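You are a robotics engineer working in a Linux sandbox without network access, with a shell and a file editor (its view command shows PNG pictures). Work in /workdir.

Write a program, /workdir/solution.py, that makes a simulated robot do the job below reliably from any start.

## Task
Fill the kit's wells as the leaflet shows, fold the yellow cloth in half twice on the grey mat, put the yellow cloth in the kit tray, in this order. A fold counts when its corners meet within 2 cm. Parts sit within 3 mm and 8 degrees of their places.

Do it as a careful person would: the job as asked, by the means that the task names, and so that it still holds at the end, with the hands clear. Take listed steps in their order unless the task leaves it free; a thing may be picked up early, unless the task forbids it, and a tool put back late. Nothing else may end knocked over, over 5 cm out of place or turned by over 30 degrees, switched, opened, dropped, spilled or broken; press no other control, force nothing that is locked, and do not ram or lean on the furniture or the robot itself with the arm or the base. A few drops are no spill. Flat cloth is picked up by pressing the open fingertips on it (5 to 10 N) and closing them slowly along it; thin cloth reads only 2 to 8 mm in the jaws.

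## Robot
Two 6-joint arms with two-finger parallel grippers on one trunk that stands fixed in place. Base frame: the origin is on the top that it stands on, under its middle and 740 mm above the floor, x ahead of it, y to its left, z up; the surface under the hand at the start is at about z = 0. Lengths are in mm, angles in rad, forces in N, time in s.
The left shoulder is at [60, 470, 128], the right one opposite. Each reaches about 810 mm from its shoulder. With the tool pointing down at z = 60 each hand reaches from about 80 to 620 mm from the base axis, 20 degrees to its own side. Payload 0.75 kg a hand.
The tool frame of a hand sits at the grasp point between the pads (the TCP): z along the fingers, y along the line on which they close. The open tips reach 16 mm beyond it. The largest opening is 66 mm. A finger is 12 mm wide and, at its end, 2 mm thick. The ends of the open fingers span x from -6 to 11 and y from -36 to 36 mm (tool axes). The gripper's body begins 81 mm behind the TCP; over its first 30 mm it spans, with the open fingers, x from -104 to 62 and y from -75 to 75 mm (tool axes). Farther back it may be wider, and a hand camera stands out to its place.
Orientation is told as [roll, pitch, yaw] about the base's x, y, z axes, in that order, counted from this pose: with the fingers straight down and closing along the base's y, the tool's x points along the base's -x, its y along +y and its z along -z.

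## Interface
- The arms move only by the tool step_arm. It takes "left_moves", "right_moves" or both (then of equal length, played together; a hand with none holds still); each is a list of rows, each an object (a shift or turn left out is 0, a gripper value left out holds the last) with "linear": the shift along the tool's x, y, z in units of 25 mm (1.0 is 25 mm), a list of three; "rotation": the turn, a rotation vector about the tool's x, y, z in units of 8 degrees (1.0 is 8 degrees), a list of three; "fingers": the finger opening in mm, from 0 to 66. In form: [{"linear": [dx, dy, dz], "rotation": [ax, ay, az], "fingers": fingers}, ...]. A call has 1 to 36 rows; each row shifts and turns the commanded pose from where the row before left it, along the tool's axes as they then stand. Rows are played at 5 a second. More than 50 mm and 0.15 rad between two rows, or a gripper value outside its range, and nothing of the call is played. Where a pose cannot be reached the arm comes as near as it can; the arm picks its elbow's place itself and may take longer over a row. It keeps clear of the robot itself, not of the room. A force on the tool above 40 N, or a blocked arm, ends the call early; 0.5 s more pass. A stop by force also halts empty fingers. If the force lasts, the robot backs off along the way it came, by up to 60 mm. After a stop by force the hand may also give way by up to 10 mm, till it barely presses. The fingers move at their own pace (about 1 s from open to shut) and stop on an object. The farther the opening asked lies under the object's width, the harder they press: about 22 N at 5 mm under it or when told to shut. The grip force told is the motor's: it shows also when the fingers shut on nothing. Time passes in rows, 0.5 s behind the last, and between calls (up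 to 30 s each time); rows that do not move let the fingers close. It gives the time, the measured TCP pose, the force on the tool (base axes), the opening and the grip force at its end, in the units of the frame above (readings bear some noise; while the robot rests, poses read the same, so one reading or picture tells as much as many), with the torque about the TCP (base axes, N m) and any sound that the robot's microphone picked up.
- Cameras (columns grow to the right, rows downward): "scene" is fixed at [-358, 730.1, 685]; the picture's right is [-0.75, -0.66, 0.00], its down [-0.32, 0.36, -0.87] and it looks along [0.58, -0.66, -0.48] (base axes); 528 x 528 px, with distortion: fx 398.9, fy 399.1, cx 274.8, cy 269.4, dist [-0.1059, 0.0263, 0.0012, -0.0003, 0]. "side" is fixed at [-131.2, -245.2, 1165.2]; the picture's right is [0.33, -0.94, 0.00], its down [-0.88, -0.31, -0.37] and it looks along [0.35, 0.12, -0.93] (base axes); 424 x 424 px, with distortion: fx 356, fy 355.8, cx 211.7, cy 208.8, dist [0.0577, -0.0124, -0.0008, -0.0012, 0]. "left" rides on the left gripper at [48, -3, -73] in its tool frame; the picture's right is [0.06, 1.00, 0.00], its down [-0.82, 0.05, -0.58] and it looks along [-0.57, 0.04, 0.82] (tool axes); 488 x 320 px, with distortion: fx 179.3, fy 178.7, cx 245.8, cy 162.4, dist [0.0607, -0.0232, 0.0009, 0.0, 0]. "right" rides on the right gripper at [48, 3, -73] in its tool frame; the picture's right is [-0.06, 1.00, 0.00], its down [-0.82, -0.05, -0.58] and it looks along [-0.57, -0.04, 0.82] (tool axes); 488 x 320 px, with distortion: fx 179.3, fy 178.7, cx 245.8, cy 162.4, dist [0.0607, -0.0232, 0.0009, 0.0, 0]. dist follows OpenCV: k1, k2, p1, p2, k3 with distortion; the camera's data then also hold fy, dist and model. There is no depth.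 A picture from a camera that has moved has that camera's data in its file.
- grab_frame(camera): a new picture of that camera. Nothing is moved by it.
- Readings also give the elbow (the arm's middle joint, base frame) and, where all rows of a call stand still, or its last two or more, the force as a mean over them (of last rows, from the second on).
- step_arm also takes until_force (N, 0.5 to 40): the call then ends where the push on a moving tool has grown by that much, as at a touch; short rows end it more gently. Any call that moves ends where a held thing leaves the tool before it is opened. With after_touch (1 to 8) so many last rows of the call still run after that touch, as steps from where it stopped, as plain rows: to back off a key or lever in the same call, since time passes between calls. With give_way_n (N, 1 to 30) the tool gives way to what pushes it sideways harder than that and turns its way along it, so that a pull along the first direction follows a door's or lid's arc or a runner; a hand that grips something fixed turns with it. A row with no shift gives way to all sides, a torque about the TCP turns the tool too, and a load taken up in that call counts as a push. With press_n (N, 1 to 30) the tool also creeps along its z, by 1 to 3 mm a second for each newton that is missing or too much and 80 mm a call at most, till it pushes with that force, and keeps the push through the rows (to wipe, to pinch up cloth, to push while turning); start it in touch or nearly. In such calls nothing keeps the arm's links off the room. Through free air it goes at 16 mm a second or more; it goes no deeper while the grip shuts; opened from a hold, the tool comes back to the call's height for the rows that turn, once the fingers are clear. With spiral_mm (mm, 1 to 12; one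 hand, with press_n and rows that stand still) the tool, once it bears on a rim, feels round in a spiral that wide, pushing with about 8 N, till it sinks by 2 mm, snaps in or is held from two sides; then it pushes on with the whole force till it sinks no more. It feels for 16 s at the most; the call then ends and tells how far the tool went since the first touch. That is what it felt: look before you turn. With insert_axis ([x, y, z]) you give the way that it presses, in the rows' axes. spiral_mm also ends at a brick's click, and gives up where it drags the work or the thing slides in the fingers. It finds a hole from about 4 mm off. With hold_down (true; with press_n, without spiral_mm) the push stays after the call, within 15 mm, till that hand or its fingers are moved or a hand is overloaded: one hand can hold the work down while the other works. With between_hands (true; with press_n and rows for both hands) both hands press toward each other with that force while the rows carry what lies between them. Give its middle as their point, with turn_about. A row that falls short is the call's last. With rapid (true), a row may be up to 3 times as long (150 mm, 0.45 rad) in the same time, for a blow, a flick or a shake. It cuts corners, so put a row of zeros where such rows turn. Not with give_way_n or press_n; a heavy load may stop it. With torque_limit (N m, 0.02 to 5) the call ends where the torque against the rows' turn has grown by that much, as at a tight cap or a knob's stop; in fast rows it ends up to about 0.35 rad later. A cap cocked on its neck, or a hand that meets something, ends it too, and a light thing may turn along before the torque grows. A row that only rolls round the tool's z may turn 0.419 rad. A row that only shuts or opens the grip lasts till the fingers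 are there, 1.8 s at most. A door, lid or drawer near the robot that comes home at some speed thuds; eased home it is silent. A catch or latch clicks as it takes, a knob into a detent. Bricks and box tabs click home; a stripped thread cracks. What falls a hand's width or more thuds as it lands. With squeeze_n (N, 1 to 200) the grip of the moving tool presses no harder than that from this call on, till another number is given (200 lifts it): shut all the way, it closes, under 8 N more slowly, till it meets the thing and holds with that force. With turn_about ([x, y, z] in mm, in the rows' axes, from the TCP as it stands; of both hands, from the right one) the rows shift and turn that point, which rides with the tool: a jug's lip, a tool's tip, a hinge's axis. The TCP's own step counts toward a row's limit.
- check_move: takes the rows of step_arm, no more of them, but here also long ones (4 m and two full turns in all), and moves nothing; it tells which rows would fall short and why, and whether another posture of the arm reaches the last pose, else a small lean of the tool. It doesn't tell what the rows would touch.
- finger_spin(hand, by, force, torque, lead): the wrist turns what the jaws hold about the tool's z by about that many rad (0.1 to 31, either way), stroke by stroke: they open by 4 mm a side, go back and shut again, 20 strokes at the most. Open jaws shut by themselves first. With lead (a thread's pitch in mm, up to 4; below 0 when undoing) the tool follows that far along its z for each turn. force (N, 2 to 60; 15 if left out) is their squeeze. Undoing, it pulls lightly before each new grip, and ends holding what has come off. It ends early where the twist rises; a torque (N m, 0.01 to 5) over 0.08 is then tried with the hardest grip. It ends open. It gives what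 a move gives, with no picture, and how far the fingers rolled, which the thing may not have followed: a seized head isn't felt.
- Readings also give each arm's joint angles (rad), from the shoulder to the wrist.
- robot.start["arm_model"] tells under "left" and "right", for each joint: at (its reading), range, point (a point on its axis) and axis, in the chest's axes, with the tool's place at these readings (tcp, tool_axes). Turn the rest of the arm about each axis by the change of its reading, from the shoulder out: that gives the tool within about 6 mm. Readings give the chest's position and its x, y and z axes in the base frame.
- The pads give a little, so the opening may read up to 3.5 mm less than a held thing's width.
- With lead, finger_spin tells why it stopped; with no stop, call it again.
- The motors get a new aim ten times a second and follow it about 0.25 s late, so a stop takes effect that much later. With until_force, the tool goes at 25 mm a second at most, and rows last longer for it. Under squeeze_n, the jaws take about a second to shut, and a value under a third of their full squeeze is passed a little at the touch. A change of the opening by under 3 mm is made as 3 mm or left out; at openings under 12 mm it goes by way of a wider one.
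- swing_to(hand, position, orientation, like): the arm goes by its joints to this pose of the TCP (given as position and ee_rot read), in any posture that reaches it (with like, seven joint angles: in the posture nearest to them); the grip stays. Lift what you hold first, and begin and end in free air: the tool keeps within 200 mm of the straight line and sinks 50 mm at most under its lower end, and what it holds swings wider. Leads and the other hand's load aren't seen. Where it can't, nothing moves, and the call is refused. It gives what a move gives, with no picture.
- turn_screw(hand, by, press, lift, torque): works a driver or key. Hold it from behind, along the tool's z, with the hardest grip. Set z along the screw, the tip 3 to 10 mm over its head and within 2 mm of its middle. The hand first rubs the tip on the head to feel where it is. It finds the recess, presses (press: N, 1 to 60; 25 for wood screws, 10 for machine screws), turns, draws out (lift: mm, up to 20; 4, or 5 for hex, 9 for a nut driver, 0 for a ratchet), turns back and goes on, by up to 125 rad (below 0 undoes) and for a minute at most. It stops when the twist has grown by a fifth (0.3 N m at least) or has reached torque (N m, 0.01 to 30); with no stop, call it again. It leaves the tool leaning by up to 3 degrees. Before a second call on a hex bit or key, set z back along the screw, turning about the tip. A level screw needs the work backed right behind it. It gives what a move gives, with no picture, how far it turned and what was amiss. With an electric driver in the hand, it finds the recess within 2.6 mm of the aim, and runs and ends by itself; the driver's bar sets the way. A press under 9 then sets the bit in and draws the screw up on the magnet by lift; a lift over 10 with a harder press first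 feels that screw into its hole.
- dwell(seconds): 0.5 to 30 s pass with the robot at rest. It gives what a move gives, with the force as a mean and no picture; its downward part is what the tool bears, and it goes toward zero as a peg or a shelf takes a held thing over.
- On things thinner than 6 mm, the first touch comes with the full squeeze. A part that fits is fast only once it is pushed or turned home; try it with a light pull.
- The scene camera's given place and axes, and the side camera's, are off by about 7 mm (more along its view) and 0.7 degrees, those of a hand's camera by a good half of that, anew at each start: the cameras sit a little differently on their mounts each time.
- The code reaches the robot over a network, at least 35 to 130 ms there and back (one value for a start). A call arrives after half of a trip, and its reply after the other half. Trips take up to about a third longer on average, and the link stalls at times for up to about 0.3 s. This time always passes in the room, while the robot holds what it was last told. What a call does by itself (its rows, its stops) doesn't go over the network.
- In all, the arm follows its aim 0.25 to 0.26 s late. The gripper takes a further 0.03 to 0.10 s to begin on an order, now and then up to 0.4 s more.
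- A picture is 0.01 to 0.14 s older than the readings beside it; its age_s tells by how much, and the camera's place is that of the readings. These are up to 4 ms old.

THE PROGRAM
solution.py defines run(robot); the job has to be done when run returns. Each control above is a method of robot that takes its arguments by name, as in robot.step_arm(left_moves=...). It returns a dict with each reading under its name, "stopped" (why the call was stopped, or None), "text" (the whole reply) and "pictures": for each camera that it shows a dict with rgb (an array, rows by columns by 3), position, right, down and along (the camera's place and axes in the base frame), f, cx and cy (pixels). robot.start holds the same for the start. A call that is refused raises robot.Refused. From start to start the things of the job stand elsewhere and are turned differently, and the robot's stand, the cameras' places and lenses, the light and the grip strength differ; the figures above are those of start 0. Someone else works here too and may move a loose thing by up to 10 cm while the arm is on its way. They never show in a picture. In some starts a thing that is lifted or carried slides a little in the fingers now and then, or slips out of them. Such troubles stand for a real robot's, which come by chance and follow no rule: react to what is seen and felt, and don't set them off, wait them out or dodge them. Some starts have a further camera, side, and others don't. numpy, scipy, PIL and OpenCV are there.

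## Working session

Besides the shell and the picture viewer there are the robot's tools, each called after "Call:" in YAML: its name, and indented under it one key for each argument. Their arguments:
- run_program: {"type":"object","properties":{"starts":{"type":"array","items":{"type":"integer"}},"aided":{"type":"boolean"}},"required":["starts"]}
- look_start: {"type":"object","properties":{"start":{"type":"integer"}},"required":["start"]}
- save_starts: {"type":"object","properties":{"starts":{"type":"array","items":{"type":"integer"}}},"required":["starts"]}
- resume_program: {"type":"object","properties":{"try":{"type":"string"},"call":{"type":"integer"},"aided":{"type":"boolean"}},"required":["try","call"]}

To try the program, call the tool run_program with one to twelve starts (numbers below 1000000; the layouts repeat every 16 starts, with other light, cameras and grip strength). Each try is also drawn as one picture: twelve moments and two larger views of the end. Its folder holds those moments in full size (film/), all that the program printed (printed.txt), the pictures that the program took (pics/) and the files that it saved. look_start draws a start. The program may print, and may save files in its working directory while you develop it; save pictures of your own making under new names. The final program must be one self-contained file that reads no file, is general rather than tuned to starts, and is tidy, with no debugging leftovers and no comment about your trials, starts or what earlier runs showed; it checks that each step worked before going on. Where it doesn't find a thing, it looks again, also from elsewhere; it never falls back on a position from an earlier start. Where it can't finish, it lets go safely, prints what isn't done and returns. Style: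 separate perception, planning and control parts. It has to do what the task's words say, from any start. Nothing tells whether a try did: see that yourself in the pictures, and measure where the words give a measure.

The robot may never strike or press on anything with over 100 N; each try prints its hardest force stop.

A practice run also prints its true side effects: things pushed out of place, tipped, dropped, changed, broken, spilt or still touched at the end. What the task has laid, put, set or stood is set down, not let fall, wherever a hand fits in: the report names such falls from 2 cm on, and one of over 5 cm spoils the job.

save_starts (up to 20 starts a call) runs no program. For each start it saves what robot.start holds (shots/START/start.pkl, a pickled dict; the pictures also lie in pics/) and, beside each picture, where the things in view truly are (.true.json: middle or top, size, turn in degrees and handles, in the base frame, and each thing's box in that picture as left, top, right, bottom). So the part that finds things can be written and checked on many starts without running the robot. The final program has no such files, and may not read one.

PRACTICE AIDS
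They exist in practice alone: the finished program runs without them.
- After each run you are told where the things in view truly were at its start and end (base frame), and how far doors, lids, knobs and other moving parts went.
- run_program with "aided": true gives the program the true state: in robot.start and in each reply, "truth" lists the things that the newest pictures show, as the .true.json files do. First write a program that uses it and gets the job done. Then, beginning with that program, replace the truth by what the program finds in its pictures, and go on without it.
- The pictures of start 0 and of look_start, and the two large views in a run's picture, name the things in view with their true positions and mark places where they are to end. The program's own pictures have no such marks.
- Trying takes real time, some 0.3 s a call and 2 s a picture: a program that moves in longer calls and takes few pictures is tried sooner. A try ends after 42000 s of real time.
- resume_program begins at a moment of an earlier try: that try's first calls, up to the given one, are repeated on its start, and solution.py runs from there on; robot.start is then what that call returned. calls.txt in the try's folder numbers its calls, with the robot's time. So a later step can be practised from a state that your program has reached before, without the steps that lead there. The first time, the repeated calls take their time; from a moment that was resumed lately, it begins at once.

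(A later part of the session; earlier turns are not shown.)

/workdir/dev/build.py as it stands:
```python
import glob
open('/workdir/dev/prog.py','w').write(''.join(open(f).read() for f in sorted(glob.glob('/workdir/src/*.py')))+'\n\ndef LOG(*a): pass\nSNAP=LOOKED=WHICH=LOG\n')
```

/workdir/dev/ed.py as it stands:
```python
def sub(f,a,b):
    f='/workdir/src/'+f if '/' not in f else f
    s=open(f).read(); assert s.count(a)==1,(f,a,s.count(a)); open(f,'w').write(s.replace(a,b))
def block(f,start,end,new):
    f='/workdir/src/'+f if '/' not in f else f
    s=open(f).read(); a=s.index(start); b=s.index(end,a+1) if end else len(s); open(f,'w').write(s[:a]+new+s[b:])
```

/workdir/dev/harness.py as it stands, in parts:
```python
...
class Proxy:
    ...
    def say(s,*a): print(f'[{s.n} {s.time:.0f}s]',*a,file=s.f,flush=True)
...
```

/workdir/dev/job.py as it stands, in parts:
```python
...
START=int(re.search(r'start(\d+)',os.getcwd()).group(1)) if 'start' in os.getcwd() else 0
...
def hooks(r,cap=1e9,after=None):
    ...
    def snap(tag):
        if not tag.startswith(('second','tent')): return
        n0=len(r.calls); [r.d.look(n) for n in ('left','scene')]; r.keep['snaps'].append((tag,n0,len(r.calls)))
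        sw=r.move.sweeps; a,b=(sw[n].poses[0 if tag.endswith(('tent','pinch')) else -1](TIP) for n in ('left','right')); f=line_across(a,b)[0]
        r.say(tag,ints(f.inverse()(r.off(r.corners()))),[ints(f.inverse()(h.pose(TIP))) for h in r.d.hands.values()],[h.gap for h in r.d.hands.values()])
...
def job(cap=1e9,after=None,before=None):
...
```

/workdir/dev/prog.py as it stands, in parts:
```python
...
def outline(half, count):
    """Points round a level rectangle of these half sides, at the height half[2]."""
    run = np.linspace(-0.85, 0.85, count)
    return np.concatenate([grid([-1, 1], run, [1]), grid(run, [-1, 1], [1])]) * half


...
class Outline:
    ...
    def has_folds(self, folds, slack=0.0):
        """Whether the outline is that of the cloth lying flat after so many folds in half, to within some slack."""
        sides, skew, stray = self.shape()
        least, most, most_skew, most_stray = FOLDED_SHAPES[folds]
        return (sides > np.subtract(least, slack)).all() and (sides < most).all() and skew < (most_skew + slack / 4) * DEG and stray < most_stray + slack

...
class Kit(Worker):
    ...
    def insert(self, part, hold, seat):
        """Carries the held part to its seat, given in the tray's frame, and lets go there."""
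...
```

```bash
cd /workdir && python3 - <<'E'
import sys; sys.path.insert(0,'dev')
from ed import *
sub('dev/job.py',"sw[n].poses[0 if tag.endswith(('tent','pinch')) else -1]","sw[n].poses[1 if tag.endswith(('tent','down','pinch')) else -1]")
E
cat > exps/038.py <<'E'
import sys; sys.path.insert(0,'/workdir/dev')
from job import *
def before(r):
    P.ARCH_HEIGHTS={"right":(22,12,32)[START%3],"left":(7,10)[START%2]}; r.say('ARCH',P.ARCH_HEIGHTS)
def after(r,c,kind):
    if kind=='second fold' and not c.outline.has_folds(2): raise TimeUp
run=job(480,after,before)
E
cp exps/038.py solution.py; python3 dev/build.py; python3 dev/dryjob.py 129; python3 dev/dry.py 2 8 | tail -32
```

```text
Done: the wells are filled, and the cloth is folded twice and lies in the tray.
[0 0s] ARCH {'right': 22, 'left': 10}
[9 8s] LOOK none 4 [[143, 136, 5], [208, 82, 1], [188, 31, 9], [273, 187, 1]] [56, 85, 115, 123, 140, 178] 0.26 63.0 | seen 22 [140, 140, 140, 140] 0.0 0.3 not
[9 8s] MOVE pull -4 {'left': (array([231.2, 151.2,   0.1]), array([   0.,    0., -100.]), array([   0.,    0., -100.]))}
[25 28s] LOOK pull 4 [[143, 136, 5], [208, 82, 1], [188, 31, 9], [273, 187, 1]] [56, 85, 115, 123, 140, 178] 0.26 63.0 | seen 97 [296, 296, 296, 296] 0.0 0.4 ok
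[25 28s] MOVE first fold -55 {'right': (array([262.6,  22.6,   0.1]), array([   0.,    0., -100.]), array([   0.,    0., -100.])), 'left': (array([187.4, 267.4,   0.1]),
[55 75s] RESULT first fold pairs [56, 85, 115, 123, 140, 178] C [[-118, -21, 5], [-34, -25, 1], [-19, -78, 9], [-44, 98, 1]] 63.0 | seen 49 [148, 148, 296, 296] 0.2 0.5 o
[55 75s] MOVE second fold -95 {'right': (array([254.6,  78.3,   0.7]), array([-10.,   7., -99.]), array([-19.,  15., -97.])), 'left': (array([162.2, 148.1,   1.9]), array
[69 96s] tent [[21, -111, 5], [25, -27, 1], [78, -12, 9], [-98, -37, 1]] [[0, -52, 54], [-3, 63, 31]] [62.0, 5.0]
[74 99s] tent down [[21, -111, 5], [25, -27, 1], [78, -12, 9], [-98, -37, 1]] [[-4, -57, 5], [-3, 63, 31]] [62.0, 5.0]
[77 102s] second fold pinch [[21, -111, 5], [25, -27, 1], [78, -12, 9], [-98, -37, 1]] [[-4, -57, 5], [-3, 63, 31]] [5.0, 5.0]
[80 105s] second fold hang [[-38, -81, 5], [-35, 4, 1], [18, 19, 9], [-158, -9, 1]] [[-232, -50, 155], [-192, 56, 162]] [5.0, 5.0]
[85 112s] second fold land [[-38, -81, 5], [-35, 4, 1], [18, 19, 9], [-158, -9, 1]] [[3, -54, 7], [-2, 56, 17]] [5.0, 5.0]
[96 124s] RESULT second fold pairs [56, 85, 115, 123, 140, 178] C [[-38, -81, 5], [-35, 4, 1], [18, 19, 9], [-158, -9, 1]] 63.0 | seen 24 [144, 144, 148, 148] 0.3 0.5 ok
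[96 124s] MOVE stow -15 {'right': (array([175. ,  49.4,   5.5]), array([   0.,    0., -100.]), array([   0.,    0., -100.]))}
[118 153s] RESULT stow pairs [56, 85, 115, 123, 140, 178] C [[-412, 89, 5], [-353, 150, 1], [-303, 125, 9], [-451, 224, 1]] 63.0 | seen 24 [148, 148, 148, 148] 0.1 0.7 ok
[118 153s] PRINT Done: the wells are filled, and the cloth is folded twice and lies in the tray.
[118 153s] real 4

    SPREAD spread near [ 95. 205.   0.] [(([110.8, 312.8]), None), (([110.5,  17.3]), None)]
    MOVE spread near -50 {'left': (([138.8, 299.3,   0.1]), ([   0.,    0., -100.]), ([  0.,  36., -93.])), 'right': (([138.5,  30.8,   0.1]), ([   0.,    0., -100.]), ([-62.,  27., -74.]))}
    MOVE slide near -1 {'left': (([130. , 195. ,   0.1]), ([   0.,    0., -100.]), ([   0.,    0., -100.]))}
    MOVE first fold -55 {'right': (([262.6,  22.6,   0.1]), ([   0.,    0., -100.]), ([   0.,    0., -100.])), 'left': (([187.4, 267.4,   0.1]), ([   0.,    0., -100.]), ([  7.,  10., -99.]))}
    MOVE second fold -95 {'right': (([254.6,  78.3,   0.7]), ([-10.,   7., -99.]), ([-19.,  15., -97.])), 'left': (([162.2, 148.1,   1.9]), ([ 29., -22., -93.]), ([ 19., -15., -97.]))}
    HANG [215.9 220.5   0. ] None 47
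    MOVE hang -20 {'left': (([220. , 186.8,   0.1]), ([   0.,    0., -100.]), ([ 26., -24., -93.]))}
    MOVE pull -26 {'left': (([174.8,   6.7,   0.7]), ([  0., -12., -99.]), ([ -0.,  24., -97.]))}
    MOVE first fold -55 {'right': (([262.6,  22.6,   0.1]), ([   0.,    0., -100.]), ([   0.,    0., -100.])), 'left': (([187.4, 267.4,   0.1]), ([   0.,    0., -100.]), ([  7.,  10., -99.]))}
    MOVE shift -4 {'left': (([209.1, 183. ,   0.1]), ([   0.,    0., -100.]), ([   0.,    0., -100.]))}
    MOVE second fold -95 {'right': (([254.6,  78.3,   0.7]), ([-10.,   7., -99.]), ([-19.,  15., -97.])), 'left': (([162.2, 148.1,   1.9]), ([ 29., -22., -93.]), ([ 19., -15., -97.]))}
    MOVE stow -15 {'right': (([175. ,  49.4,   5.5]), ([   0.,    0., -100.]), ([   0.,    0., -100.]))}
2 0 405.79999999999995 9.988547086715698 {'hover2': 22.5, 'spread near pinch': 25.3, 'spread near land': 17.3, 'hover11': 18.7, 'hover12': 22.4, 'tent': 26.9, 'tent down': 29.2, 'second fold pinch': 29.2, 'second fold hang': 25.8, 'second fold land': 17.1, 'hover25': 18.6, 'hover26': 22.8}
    MOVE pull -5 {'left': (([211.2, 151.2,   0.1]), ([   0.,    0., -100.]), ([   0.,    0., -100.]))}
    MOVE pull -10 {'left': (([103.9, 118.7,   1.9]), ([-36.,   0., -93.]), ([-36.,   0., -93.]))}
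    SPREAD spread near [ 75. 205.   0.] [(([ 90.8, 312.8]), None), (([90.5, 17.3]), None)]
    not clear between
    SPREAD spread near [ 85. 195.   0.] [(([ 90.8, 312.8]), None), (([90.5, 17.3]), None)]
    not clear between
    SPREAD spread near [100. 195.   0.] [(([ 90.8, 312.8]), None), (([90.5, 17.3]), None)]
    MOVE spread near -93 {'right': (([118.5,  30.8,   1.3]), ([ -0., -24., -97.]), ([-62.,   0., -79.])), 'left': (([118.8, 299.3,   0.7]), ([ -0., -12., -99.]), ([-62.,   0., -79.]))}
    MOVE slide near -1 {'left': (([110. , 195. ,   0.1]), ([   0.,    0., -100.]), ([   0.,    0., -100.]))}
    MOVE first fold -84 {'right': (([242.6,  22.6,   0.1]), ([   0.,    0., -100.]), ([  7.,  10., -99.])), 'left': (([167.4, 267.4,   0.1]), ([   0.,    0., -100.]), ([ 22.,  29., -93.]))}
    MOVE second fold -105 {'right': (([254.6,  78.3,   0.7]), ([-10.,   7., -99.]), ([   0.,    0., -100.])), 'left': (([162.2, 148.1,   1.9]), ([ 29., -22., -93.]), ([ 28., -22., -93.]))}
    HANG [215.9 220.5   0. ] None 47
    MOVE hang -13 {'left': (([220. , 186.8,   0.1]), ([   0.,    0., -100.]), ([   0.,    0., -100.]))}
    MOVE pull -10 {'left': (([154.8,   6.7,   0.1]), ([   0.,    0., -100.]), ([   0.,    0., -100.]))}
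    MOVE first fold -84 {'right': (([242.6,  22.6,   0.1]), ([   0.,    0., -100.]), ([  7.,  10., -99.])), 'left': (([167.4, 267.4,   0.1]), ([   0.,    0., -100.]), ([ 22.,  29., -93.]))}
    MOVE shift -6 {'left': (([209.1, 183. ,   0.7]), ([  0., -12., -99.]), ([  0., -24., -97.]))}
    MOVE second fold -105 {'right': (([254.6,  78.3,   0.7]), ([-10.,   7., -99.]), ([   0.,    0., -100.])), 'left': (([162.2, 148.1,   1.9]), ([ 29., -22., -93.]), ([ 28., -22., -93.]))}
    MOVE stow -15 {'right': (([175. ,  49.4,   5.5]), ([   0.,    0., -100.]), ([   0.,    0., -100.]))}
8 0 402.5999999999999 14.409770727157593 {'hover2': 0.5, 'spread near pinch': 5.0, 'spread near land': 17.8, 'first fold land': 14.3, 'hover11': 22.5, 'hover12': 28.3, 'tent': 11.1, 'tent down': 17.3, 'second fold pinch': 17.3, 'second fold hang': 19.0, 'second fold land': 13.6, 'hover25': 22.6, 'hover26': 29.0}
```

Call:
run_program:
  starts: [129,130,131,132,133,134,135,136,137,138,139]
  aided: true

```text
start 129: the program ran to its end; ended at 488 s after 329 calls; force stops 0; side effects: none; picture: runs/038_start129/film.png
truly, at the start (base frame, mm): swab tube middle [222.0, -388.0, 42.0], turned 154.0 degrees; air blower middle [341.0, -320.0, 49.0], turned 7.0 degrees; dust brush middle [396.0, -107.0, 35.0], turned -61.0 degrees; spray bottle middle [253.0, -461.0, 51.0], turned 87.0 degrees; putty jar middle [422.0, -440.0, 23.0], turned -50.0 degrees; yellow cloth middle [159.0, 97.0, 20.0], its own corners [[88.0, 152.0, 15.0], [149.0, 95.0, 1.0], [111.0, 55.0, 19.0], [198.0, 194.0, 2.0]], 26% lying open; grey mat top [272.0, -70.0, 0.0], turned -90.0 degrees; kit tray top [93.0, -220.0, 4.0], turned -90.0 degrees; leaflet middle [526.0, -70.0, 133.0], turned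 -90.0 degrees; kit tray middle [125.0, -220.0, 15.0], turned -90.0 degrees
truly, at the end (base frame, mm): swab tube middle [226.0, -278.0, 46.0], turned 169.0 degrees; air blower middle [227.0, -230.0, 53.0], turned 37.0 degrees; dust brush middle [227.0, -320.0, 39.0], turned -47.0 degrees; spray bottle middle [226.0, -121.0, 55.0], turned 146.0 degrees; putty jar middle [225.0, -174.0, 27.0], turned 10.0 degrees; yellow cloth middle [88.0, -217.0, 7.0], its own corners [[20.0, -154.0, 11.0], [13.0, -150.0, 5.0], [14.0, -147.0, 6.0], [21.0, -145.0, 8.0]], 26% lying open; grey mat top [272.0, -70.0, 0.0], turned -90.0 degrees; kit tray top [93.0, -220.0, 4.0], turned -90.0 degrees; kit tray middle [125.0, -220.0, 15.0], turned -90.0 degrees; scrap tray middle [237.0, 685.0, 12.0], turned -90.0 degrees; parts board middle [107.0, 700.0, 7.0], turned -90.0 degrees; leaflet middle [526.0, -70.0, 133.0], turned -90.0 degrees
Done: the wells are filled, and the cloth is folded twice and lies in the tray.

start 130: the program ran to its end; ended at 475 s after 342 calls; force stops 0; side effects: none; picture: runs/038_start130/film.png
truly, at the start (base frame, mm): swab tube middle [318.0, -190.0, 42.0], turned 9.0 degrees; air blower middle [322.0, -406.0, 49.0], turned 173.0 degrees; dust brush middle [314.0, -60.0, 35.0], turned -148.0 degrees; spray bottle middle [508.0, -360.0, 51.0], turned 13.0 degrees; putty jar middle [343.0, -321.0, 23.0], turned -48.0 degrees; yellow cloth middle [225.0, 87.0, 22.0], its own corners [[141.0, 137.0, 5.0], [207.0, 84.0, 1.0], [187.0, 32.0, 9.0], [271.0, 189.0, 1.0]], 26% lying open; grey mat top [272.0, -70.0, 0.0], turned -90.0 degrees; kit tray top [93.0, -220.0, 4.0], turned -90.0 degrees; kit tray middle [125.0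, -220.0, 15.0], turned -90.0 degrees; scrap tray middle [237.0, 685.0, 12.0], turned -90.0 degrees; leaflet middle [436.0, 860.0, 133.0], turned -90.0 degrees
truly, at the end (base frame, mm): swab tube middle [225.0, -278.0, 46.0], turned 8.0 degrees; air blower middle [225.0, -229.0, 53.0], turned -143.0 degrees; dust brush middle [225.0, -319.0, 39.0], turned -179.0 degrees; spray bottle middle [225.0, -122.0, 55.0], turned 57.0 degrees; putty jar middle [226.0, -174.0, 27.0], turned -18.0 degrees; yellow cloth middle [90.0, -232.0, 8.0], its own corners [[4.0, -193.0, 5.0], [24.0, -156.0, 5.0], [25.0, -154.0, 6.0], [32.0, -150.0, 8.0]], 29% lying open; grey mat top [272.0, -70.0, 0.0], turned -90.0 degrees; kit tray top [93.0, -220.0, 4.0], turned -90.0 degrees; kit tray middle [125.0, -220.0, 15.0], turned -90.0 degrees; scrap tray middle [237.0, 685.0, 12.0], turned -90.0 degrees; new charging board middle [107.0, 700.0, 15.0], turned -90.0 degrees; parts board middle [107.0, 700.0, 7.0], turned -90.0 degrees; leaflet middle [494.0, 34.0, 133.0], turned -93.0 degrees
Not done: put the folded cloth in the tray.  Reason: the cloth lies in the tray, but its folds have shifted.

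start 131: the program ran to its end; ended at 497 s after 363 calls; force stops 0; side effects: none; picture: runs/038_start131/film.png
truly, at the start (base frame, mm): swab tube middle [306.0, 11.0, 42.0], turned -102.0 degrees; air blower middle [336.0, -263.0, 49.0], turned 91.0 degrees; dust brush middle [398.0, -360.0, 35.0], turned -177.0 degrees; spray bottle middle [311.0, -344.0, 51.0], turned -143.0 degrees; putty jar middle [416.0, -433.0, 23.0], turned -75.0 degrees; yellow cloth middle [233.0, 100.0, 22.0], its own corners [[152.0, 150.0, 5.0], [220.0, 94.0, 1.0], [197.0, 60.0, 22.0], [280.0, 206.0, 1.0]], 24% lying open; grey mat top [272.0, -70.0, 0.0], turned -90.0 degrees; kit tray top [93.0, -220.0, 4.0], turned -90.0 degrees; scrap tray middle [237.0, 685.0, 12.0], turned -90.0 degrees; kit tray middle [125.0, -220.0, 15.0], turned -90.0 degrees; leaflet middle [436.0, 860.0, 133.0], turned -90.0 degrees; new charging board middle [107.0, 700.0, 15.0], turned -90.0 degrees; parts board middle [107.0, 700.0, 7.0], turned -90.0 degrees
truly, at the end (base frame, mm): swab tube middle [225.0, -279.0, 46.0], turned -108.0 degrees; air blower middle [226.0, -231.0, 53.0], turned 118.0 degrees; dust brush middle [226.0, -318.0, 39.0], turned -172.0 degrees; spray bottle middle [225.0, -123.0, 55.0], turned -98.0 degrees; putty jar middle [227.0, -175.0, 27.0], turned -15.0 degrees; yellow cloth middle [269.0, 221.0, 15.0], its own corners [[388.0, 322.0, 1.0], [268.0, 242.0, 2.0], [249.0, 216.0, 1.0], [354.0, 305.0, 2.0]], 29% lying open; grey mat top [272.0, -70.0, 0.0], turned -90.0 degrees; kit tray top [93.0, -220.0, 4.0], turned -90.0 degrees; kit tray middle [125.0, -220.0, 15.0], turned -90.0 degrees; leaflet middle [527.0, -95.0, 133.0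], turned -91.0 degrees

start 132: the program ran to its end; ended at 396 s after 292 calls; force stops 0; side effects: none; picture: runs/038_start132/film.png
truly, at the start (base frame, mm): swab tube middle [264.0, -8.0, 42.0], turned 162.0 degrees; air blower middle [323.0, -110.0, 49.0], turned -92.0 degrees; dust brush middle [325.0, -4.0, 35.0], turned -9.0 degrees; spray bottle middle [334.0, -186.0, 51.0], turned 121.0 degrees; putty jar middle [325.0, -302.0, 23.0], turned 23.0 degrees; yellow cloth middle [151.0, 102.0, 20.0], its own corners [[68.0, 150.0, 6.0], [132.0, 86.0, 1.0], [170.0, -30.0, 27.0], [228.0, 200.0, 1.0]], 31% lying open; grey mat top [272.0, -70.0, 0.0], turned -90.0 degrees; kit tray top [93.0, -220.0, 4.0], turned -90.0 degrees; leaflet middle [500.0, -136.0, 133.0], turned -92.0 degrees; kit tray middle [125.0, -220.0, 15.0], turned -90.0 degrees
truly, at the end (base frame, mm): swab tube middle [225.0, -278.0, 46.0], turned 147.0 degrees; air blower middle [225.0, -230.0, 53.0], turned -92.0 degrees; dust brush middle [227.0, -319.0, 39.0], turned -41.0 degrees; spray bottle middle [226.0, -121.0, 55.0], turned 137.0 degrees; putty jar middle [226.0, -175.0, 27.0], turned 53.0 degrees; yellow cloth middle [88.0, -223.0, 8.0], its own corners [[6.0, -180.0, 9.0], [20.0, -148.0, 5.0], [20.0, -148.0, 7.0], [27.0, -145.0, 11.0]], 27% lying open; grey mat top [272.0, -70.0, 0.0], turned -90.0 degrees; kit tray top [93.0, -220.0, 4.0], turned -90.0 degrees; kit tray middle [125.0, -220.0, 15.0], turned -90.0 degrees; scrap tray middle [237.0, 685.0, 12.0], turned -90.0 degrees; leaflet middle [500.0, -136.0, 133.0], turned -92.0 degrees; parts board middle [107.0, 700.0, 7.0], turned -90.0 degrees
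Not done: put the folded cloth in the tray.  Reason: the cloth lies in the tray, but its folds have shifted.

start 133: the program ran to its end; ended at 580 s after 375 calls; force stops 0; side effects: none; picture: runs/038_start133/film.png
truly, at the start (base frame, mm): swab tube middle [354.0, -346.0, 42.0], turned 5.0 degrees; air blower middle [310.0, -440.0, 49.0], turned -113.0 degrees; dust brush middle [347.0, -68.0, 35.0], turned -154.0 degrees; spray bottle middle [374.0, -245.0, 51.0], turned -150.0 degrees; putty jar middle [298.0, -242.0, 23.0], turned -179.0 degrees; yellow cloth middle [220.0, 62.0, 23.0], its own corners [[167.0, 145.0, 7.0], [204.0, 58.0, 1.0], [152.0, 38.0, 1.0], [315.0, 104.0, 1.0]], 23% lying open; grey mat top [272.0, -70.0, 0.0], turned -90.0 degrees; kit tray top [93.0, -220.0, 4.0], turned -90.0 degrees; scrap tray middle [237.0, 685.0, 12.0], turned -90.0 degrees; kit tray middle [125.0, -220.0, 15.0], turned -90.0 degrees; leaflet middle [524.0, -128.0, 133.0], turned -93.0 degrees; leaflet middle [436.0, 860.0, 133.0], turned -90.0 degrees; new charging board middle [107.0, 700.0, 15.0], turned -90.0 degrees; parts board middle [107.0, 700.0, 7.0], turned -90.0 degrees
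truly, at the end (base frame, mm): swab tube middle [226.0, -278.0, 46.0], turned 32.0 degrees; air blower middle [227.0, -231.0, 53.0], turned -63.0 degrees; dust brush middle [226.0, -319.0, 39.0], turned -169.0 degrees; spray bottle middle [227.0, -121.0, 55.0], turned -120.0 degrees; putty jar middle [225.0, -175.0, 27.0], turned -129.0 degrees; yellow cloth middle [99.0, -225.0, 9.0], its own corners [[14.0, -186.0, 5.0], [37.0, -149.0, 5.0], [51.0, -135.0, 5.0], [50.0, -135.0, 11.0]], 29% lying open; grey mat top [272.0, -70.0, 0.0], turned -90.0 degrees; kit tray top [93.0, -220.0, 4.0], turned -90.0 degrees; kit tray middle [125.0, -220.0, 15.0], turned -90.0 degrees; scrap tray middle [237.0, 685.0, 12.0], turned -90.0 degrees; new charging board middle [107.0, 700.0, 15.0], turned -90.0 degrees; parts board middle [107.0, 700.0, 7.0], turned -90.0 degrees; leaflet middle [524.0, -128.0, 133.0], turned -93.0 degrees
Not done: put the folded cloth in the tray.  Reason: the cloth lies in the tray, but its folds have shifted.

start 134: the program ran to its end; ended at 556 s after 371 calls; force stops 0; side effects: none; picture: runs/038_start134/film.png
truly, at the start (base frame, mm): swab tube middle [247.0, -26.0, 42.0], turned 55.0 degrees; air blower middle [333.0, -232.0, 49.0], turned -8.0 degrees; dust brush middle [361.0, -5.0, 35.0], turned 151.0 degrees; spray bottle middle [268.0, -422.0, 51.0], turned -173.0 degrees; putty jar middle [376.0, -393.0, 23.0], turned -88.0 degrees; yellow cloth middle [208.0, 52.0, 21.0], its own corners [[151.0, 126.0, 6.0], [201.0, 50.0, 1.0], [159.0, 36.0, 39.0], [279.0, 141.0, 1.0]], 26% lying open; grey mat top [272.0, -70.0, 0.0], turned -90.0 degrees; kit tray top [93.0, -220.0, 4.0], turned -90.0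 degrees; scrap tray middle [237.0, 685.0, 12.0], turned -90.0 degrees; leaflet middle [436.0, 860.0, 133.0], turned -90.0 degrees; new charging board middle [107.0, 700.0, 15.0], turned -90.0 degrees; parts board middle [107.0, 700.0, 7.0], turned -90.0 degrees; kit tray middle [125.0, -220.0, 15.0], turned -90.0 degrees
truly, at the end (base frame, mm): swab tube middle [225.0, -279.0, 46.0], turned 37.0 degrees; air blower middle [225.0, -231.0, 53.0], turned 7.0 degrees; dust brush middle [225.0, -320.0, 39.0], turned 119.0 degrees; spray bottle middle [227.0, -120.0, 55.0], turned -112.0 degrees; putty jar middle [227.0, -176.0, 27.0], turned -43.0 degrees; yellow cloth middle [90.0, -220.0, 8.0], its own corners [[23.0, -148.0, 11.0], [20.0, -154.0, 5.0], [20.0, -148.0, 5.0], [23.0, -147.0, 9.0]], 27% lying open; grey mat top [272.0, -70.0, 0.0], turned -90.0 degrees; kit tray top [93.0, -220.0, 4.0], turned -90.0 degrees; kit tray middle [125.0, -220.0, 15.0], turned -90.0 degrees; scrap tray middle [237.0, 685.0, 12.0], turned -90.0 degrees; new charging board middle [107.0, 700.0, 15.0], turned -90.0 degrees; parts board middle [107.0, 700.0, 7.0], turned -90.0 degrees; leaflet middle [526.0, -70.0, 133.0], turned -90.0 degrees
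Done: the wells are filled, and the cloth is folded twice and lies in the tray.

start 135: the program ran to its end; ended at 494 s after 333 calls; force stops 0; side effects: none; picture: runs/038_start135/film.png
truly, at the start (base frame, mm): swab tube middle [296.0, -68.0, 42.0], turned -47.0 degrees; air blower middle [362.0, -46.0, 49.0], turned -31.0 degrees; dust brush middle [352.0, -259.0, 35.0], turned -70.0 degrees; spray bottle middle [447.0, -370.0, 51.0], turned 78.0 degrees; putty jar middle [334.0, -174.0, 23.0], turned 36.0 degrees; yellow cloth middle [201.0, 108.0, 19.0], its own corners [[154.0, 202.0, 27.0], [191.0, 116.0, 1.0], [152.0, 33.0, 15.0], [283.0, 182.0, 1.0]], 31% lying open; grey mat top [272.0, -70.0, 0.0], turned -90.0 degrees; kit tray top [93.0, -220.0, 4.0], turned -90.0 degrees; leaflet middle [526.0, -93.0, 133.0], turned -90.0 degrees; kit tray middle [125.0, -220.0, 15.0], turned -90.0 degrees
truly, at the end (base frame, mm): swab tube middle [225.0, -278.0, 46.0], turned -62.0 degrees; air blower middle [225.0, -229.0, 53.0], turned -31.0 degrees; dust brush middle [226.0, -319.0, 39.0], turned -70.0 degrees; spray bottle middle [225.0, -120.0, 55.0], turned 123.0 degrees; putty jar middle [226.0, -175.0, 27.0], turned 51.0 degrees; yellow cloth middle [91.0, -215.0, 7.0], its own corners [[19.0, -149.0, 15.0], [17.0, -152.0, 5.0], [19.0, -147.0, 8.0], [23.0, -147.0, 13.0]], 27% lying open; grey mat top [272.0, -70.0, 0.0], turned -90.0 degrees; kit tray top [93.0, -220.0, 4.0], turned -90.0 degrees; kit tray middle [125.0, -220.0, 15.0], turned -90.0 degrees; scrap tray middle [237.0, 685.0, 12.0], turned -90.0 degrees; parts board middle [107.0, 700.0, 7.0], turned -90.0 degrees; leaflet middle [526.0, -93.0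, 133.0], turned -90.0 degrees
Done: the wells are filled, and the cloth is folded twice and lies in the tray.

start 136: the program ran to its end; ended at 511 s after 365 calls; force stops 0; side effects: none; picture: runs/038_start136/film.png
truly, at the start (base frame, mm): swab tube middle [286.0, -36.0, 42.0], turned 13.0 degrees; air blower middle [366.0, -389.0, 49.0], turned -4.0 degrees; dust brush middle [224.0, -36.0, 35.0], turned 114.0 degrees; spray bottle middle [278.0, -337.0, 51.0], turned 105.0 degrees; putty jar middle [311.0, -190.0, 23.0], turned 74.0 degrees; yellow cloth middle [176.0, 66.0, 20.0], its own corners [[96.0, 117.0, 1.0], [166.0, 70.0, 1.0], [130.0, 17.0, 16.0], [233.0, 173.0, 1.0]], 26% lying open; grey mat top [222.0, -70.0, 0.0], turned -90.0 degrees; kit tray top [43.0, -220.0, 4.0], turned -90.0 degrees; kit tray middle [75.0, -220.0, 15.0], turned -90.0 degrees; scrap tray middle [187.0, 685.0, 12.0], turned -90.0 degrees; leaflet middle [386.0, 860.0, 133.0], turned -90.0 degrees
truly, at the end (base frame, mm): swab tube middle [177.0, -278.0, 46.0], turned 12.0 degrees; air blower middle [177.0, -230.0, 53.0], turned 56.0 degrees; dust brush middle [176.0, -320.0, 39.0], turned 83.0 degrees; spray bottle middle [177.0, -122.0, 55.0], turned 150.0 degrees; putty jar middle [176.0, -174.0, 27.0], turned 90.0 degrees; yellow cloth middle [49.0, -221.0, 8.0], its own corners [[-33.0, -177.0, 5.0], [-14.0, -144.0, 5.0], [-3.0, -133.0, 7.0], [-3.0, -133.0, 11.0]], 29% lying open; grey mat top [222.0, -70.0, 0.0], turned -90.0 degrees; kit tray top [43.0, -220.0, 4.0], turned -90.0 degrees; kit tray middle [75.0, -220.0, 15.0], turned -90.0 degrees; scrap tray middle [187.0, 685.0, 12.0], turned -90.0 degrees; leaflet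 middle [476.0, -70.0, 133.0], turned -90.0 degrees; new charging board middle [57.0, 700.0, 15.0], turned -90.0 degrees; parts board middle [57.0, 700.0, 7.0], turned -90.0 degrees
Not done: put the folded cloth in the tray.  Reason: the cloth lies in the tray, but its folds have shifted.

start 137: the program ran to its end; ended at 405 s after 280 calls; force stops 0; side effects: none; picture: runs/038_start137/film.png
truly, at the start (base frame, mm): swab tube middle [353.0, -131.0, 42.0], turned 37.0 degrees; air blower middle [362.0, -301.0, 49.0], turned -117.0 degrees; dust brush middle [324.0, -407.0, 35.0], turned 98.0 degrees; spray bottle middle [355.0, 51.0, 51.0], turned -41.0 degrees; putty jar middle [282.0, -474.0, 23.0], turned -63.0 degrees; yellow cloth middle [197.0, 106.0, 20.0], its own corners [[131.0, 180.0, 4.0], [184.0, 104.0, 1.0], [154.0, 90.0, 33.0], [279.0, 196.0, 1.0]], 25% lying open; grey mat top [272.0, -70.0, 0.0], turned -90.0 degrees; kit tray top [93.0, -220.0, 4.0], turned -90.0 degrees; leaflet middle [511.0, -96.0, 133.0], turned -92.0 degrees; kit tray middle [125.0, -220.0, 15.0], turned -90.0 degrees
truly, at the end (base frame, mm): swab tube middle [226.0, -278.0, 46.0], turned 34.0 degrees; air blower middle [226.0, -230.0, 53.0], turned -133.0 degrees; dust brush middle [225.0, -319.0, 39.0], turned 129.0 degrees; spray bottle middle [226.0, -122.0, 55.0], turned -41.0 degrees; putty jar middle [225.0, -175.0, 27.0], turned -3.0 degrees; yellow cloth middle [94.0, -225.0, 8.0], its own corners [[8.0, -178.0, 7.0], [31.0, -148.0, 5.0], [37.0, -147.0, 6.0], [35.0, -145.0, 12.0]], 28% lying open; grey mat top [272.0, -70.0, 0.0], turned -90.0 degrees; kit tray top [93.0, -220.0, 4.0], turned -90.0 degrees; kit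 tray middle [125.0, -220.0, 15.0], turned -90.0 degrees; scrap tray middle [237.0, 685.0, 12.0], turned -90.0 degrees; new charging board middle [107.0, 700.0, 15.0], turned -90.0 degrees; leaflet middle [511.0, -96.0, 133.0], turned -92.0 degrees; parts board middle [107.0, 700.0, 7.0], turned -90.0 degrees
Not done: put the folded cloth in the tray.  Reason: the cloth lies in the tray, but its folds have shifted.

start 138: the program ran to its end; ended at 516 s after 366 calls; force stops 0; side effects: none; picture: runs/038_start138/film.png
truly, at the start (base frame, mm): swab tube middle [300.0, -216.0, 42.0], turned 75.0 degrees; air blower middle [318.0, -405.0, 49.0], turned -74.0 degrees; dust brush middle [353.0, -128.0, 35.0], turned -60.0 degrees; spray bottle middle [329.0, -300.0, 51.0], turned -113.0 degrees; putty jar middle [378.0, -214.0, 23.0], turned -69.0 degrees; yellow cloth middle [139.0, 89.0, 23.0], its own corners [[79.0, 157.0, 14.0], [120.0, 85.0, 1.0], [68.0, 62.0, 7.0], [245.0, 115.0, 1.0]], 23% lying open; grey mat top [272.0, -70.0, 0.0], turned -90.0 degrees; kit tray top [93.0, -220.0, 4.0], turned -90.0 degrees; scrap tray middle [237.0, 685.0, 12.0], turned -90.0 degrees; leaflet middle [436.0, 860.0, 133.0], turned -90.0 degrees; new charging board middle [107.0, 700.0, 15.0], turned -90.0 degrees; parts board middle [107.0, 700.0, 7.0], turned -90.0 degrees; kit tray middle [125.0, -220.0, 15.0], turned -90.0 degrees
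truly, at the end (base frame, mm): swab tube middle [225.0, -278.0, 46.0], turned 74.0 degrees; air blower middle [225.0, -231.0, 53.0], turned -29.0 degrees; dust brush middle [227.0, -320.0, 39.0], turned -75.0 degrees; spray bottle middle [225.0, -121.0, 55.0], turned -84.0 degrees; putty jar middle [227.0, -174.0, 27.0], turned -55.0 degrees; yellow cloth middle [83.0, -252.0, 8.0], its own corners [[9.0, -195.0, 10.0], [14.0, -183.0, 5.0], [12.0, -180.0, 6.0], [13.0, -180.0, 10.0]], 27% lying open; grey mat top [272.0, -70.0, 0.0], turned -90.0 degrees; kit tray top [93.0, -220.0, 4.0], turned -90.0 degrees; kit tray middle [125.0, -220.0, 15.0], turned -90.0 degrees; scrap tray middle [237.0, 685.0, 12.0], turned -90.0 degrees; new charging board middle [107.0, 700.0, 15.0], turned -90.0 degrees; parts board middle [107.0, 700.0, 7.0], turned -90.0 degrees; leaflet middle [533.0, -81.0, 133.0], turned -90.0 degrees
Done: the wells are filled, and the cloth is folded twice and lies in the tray.

start 139: the program ran to its end; ended at 426 s after 294 calls; force stops 0; side effects: none; picture: runs/038_start139/film.png
truly, at the start (base frame, mm): swab tube middle [303.0, -67.0, 42.0], turned -129.0 degrees; air blower middle [231.0, -413.0, 49.0], turned 85.0 degrees; dust brush middle [389.0, -97.0, 35.0], turned -158.0 degrees; spray bottle middle [405.0, -331.0, 51.0], turned 56.0 degrees; putty jar middle [335.0, -170.0, 23.0], turned 34.0 degrees; yellow cloth middle [151.0, 38.0, 21.0], its own corners [[81.0, 98.0, 5.0], [137.0, 35.0, 1.0], [122.0, 3.0, 45.0], [184.0, 134.0, 1.0]], 23% lying open; grey mat top [272.0, -70.0, 0.0], turned -90.0 degrees; kit tray top [93.0, -220.0, 4.0], turned -90.0 degrees; kit tray middle [125.0, -220.0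, 15.0], turned -90.0 degrees; scrap tray middle [237.0, 685.0, 12.0], turned -90.0 degrees; leaflet middle [526.0, -70.0, 133.0], turned -90.0 degrees; leaflet middle [436.0, 860.0, 133.0], turned -90.0 degrees
truly, at the end (base frame, mm): swab tube middle [226.0, -278.0, 46.0], turned -144.0 degrees; air blower middle [225.0, -228.0, 53.0], turned 116.0 degrees; dust brush middle [226.0, -320.0, 39.0], turned -159.0 degrees; spray bottle middle [225.0, -122.0, 55.0], turned 95.0 degrees; putty jar middle [226.0, -175.0, 27.0], turned 48.0 degrees; yellow cloth middle [95.0, -226.0, 9.0], its own corners [[30.0, -147.0, 5.0], [37.0, -150.0, 16.0], [34.0, -146.0, 19.0], [23.0, -173.0, 13.0]], 26% lying open; grey mat top [272.0, -70.0, 0.0], turned -90.0 degrees; kit tray top [93.0, -220.0, 4.0], turned -90.0 degrees; kit tray middle [125.0, -220.0, 15.0], turned -90.0 degrees; scrap tray middle [237.0, 685.0, 12.0], turned -90.0 degrees; new charging board middle [107.0, 700.0, 15.0], turned -90.0 degrees; parts board middle [107.0, 700.0, 7.0], turned -90.0 degrees; leaflet middle [526.0, -70.0, 133.0], turned -90.0 degrees
Done: the wells are filled, and the cloth is folded twice and lies in the tray.
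```

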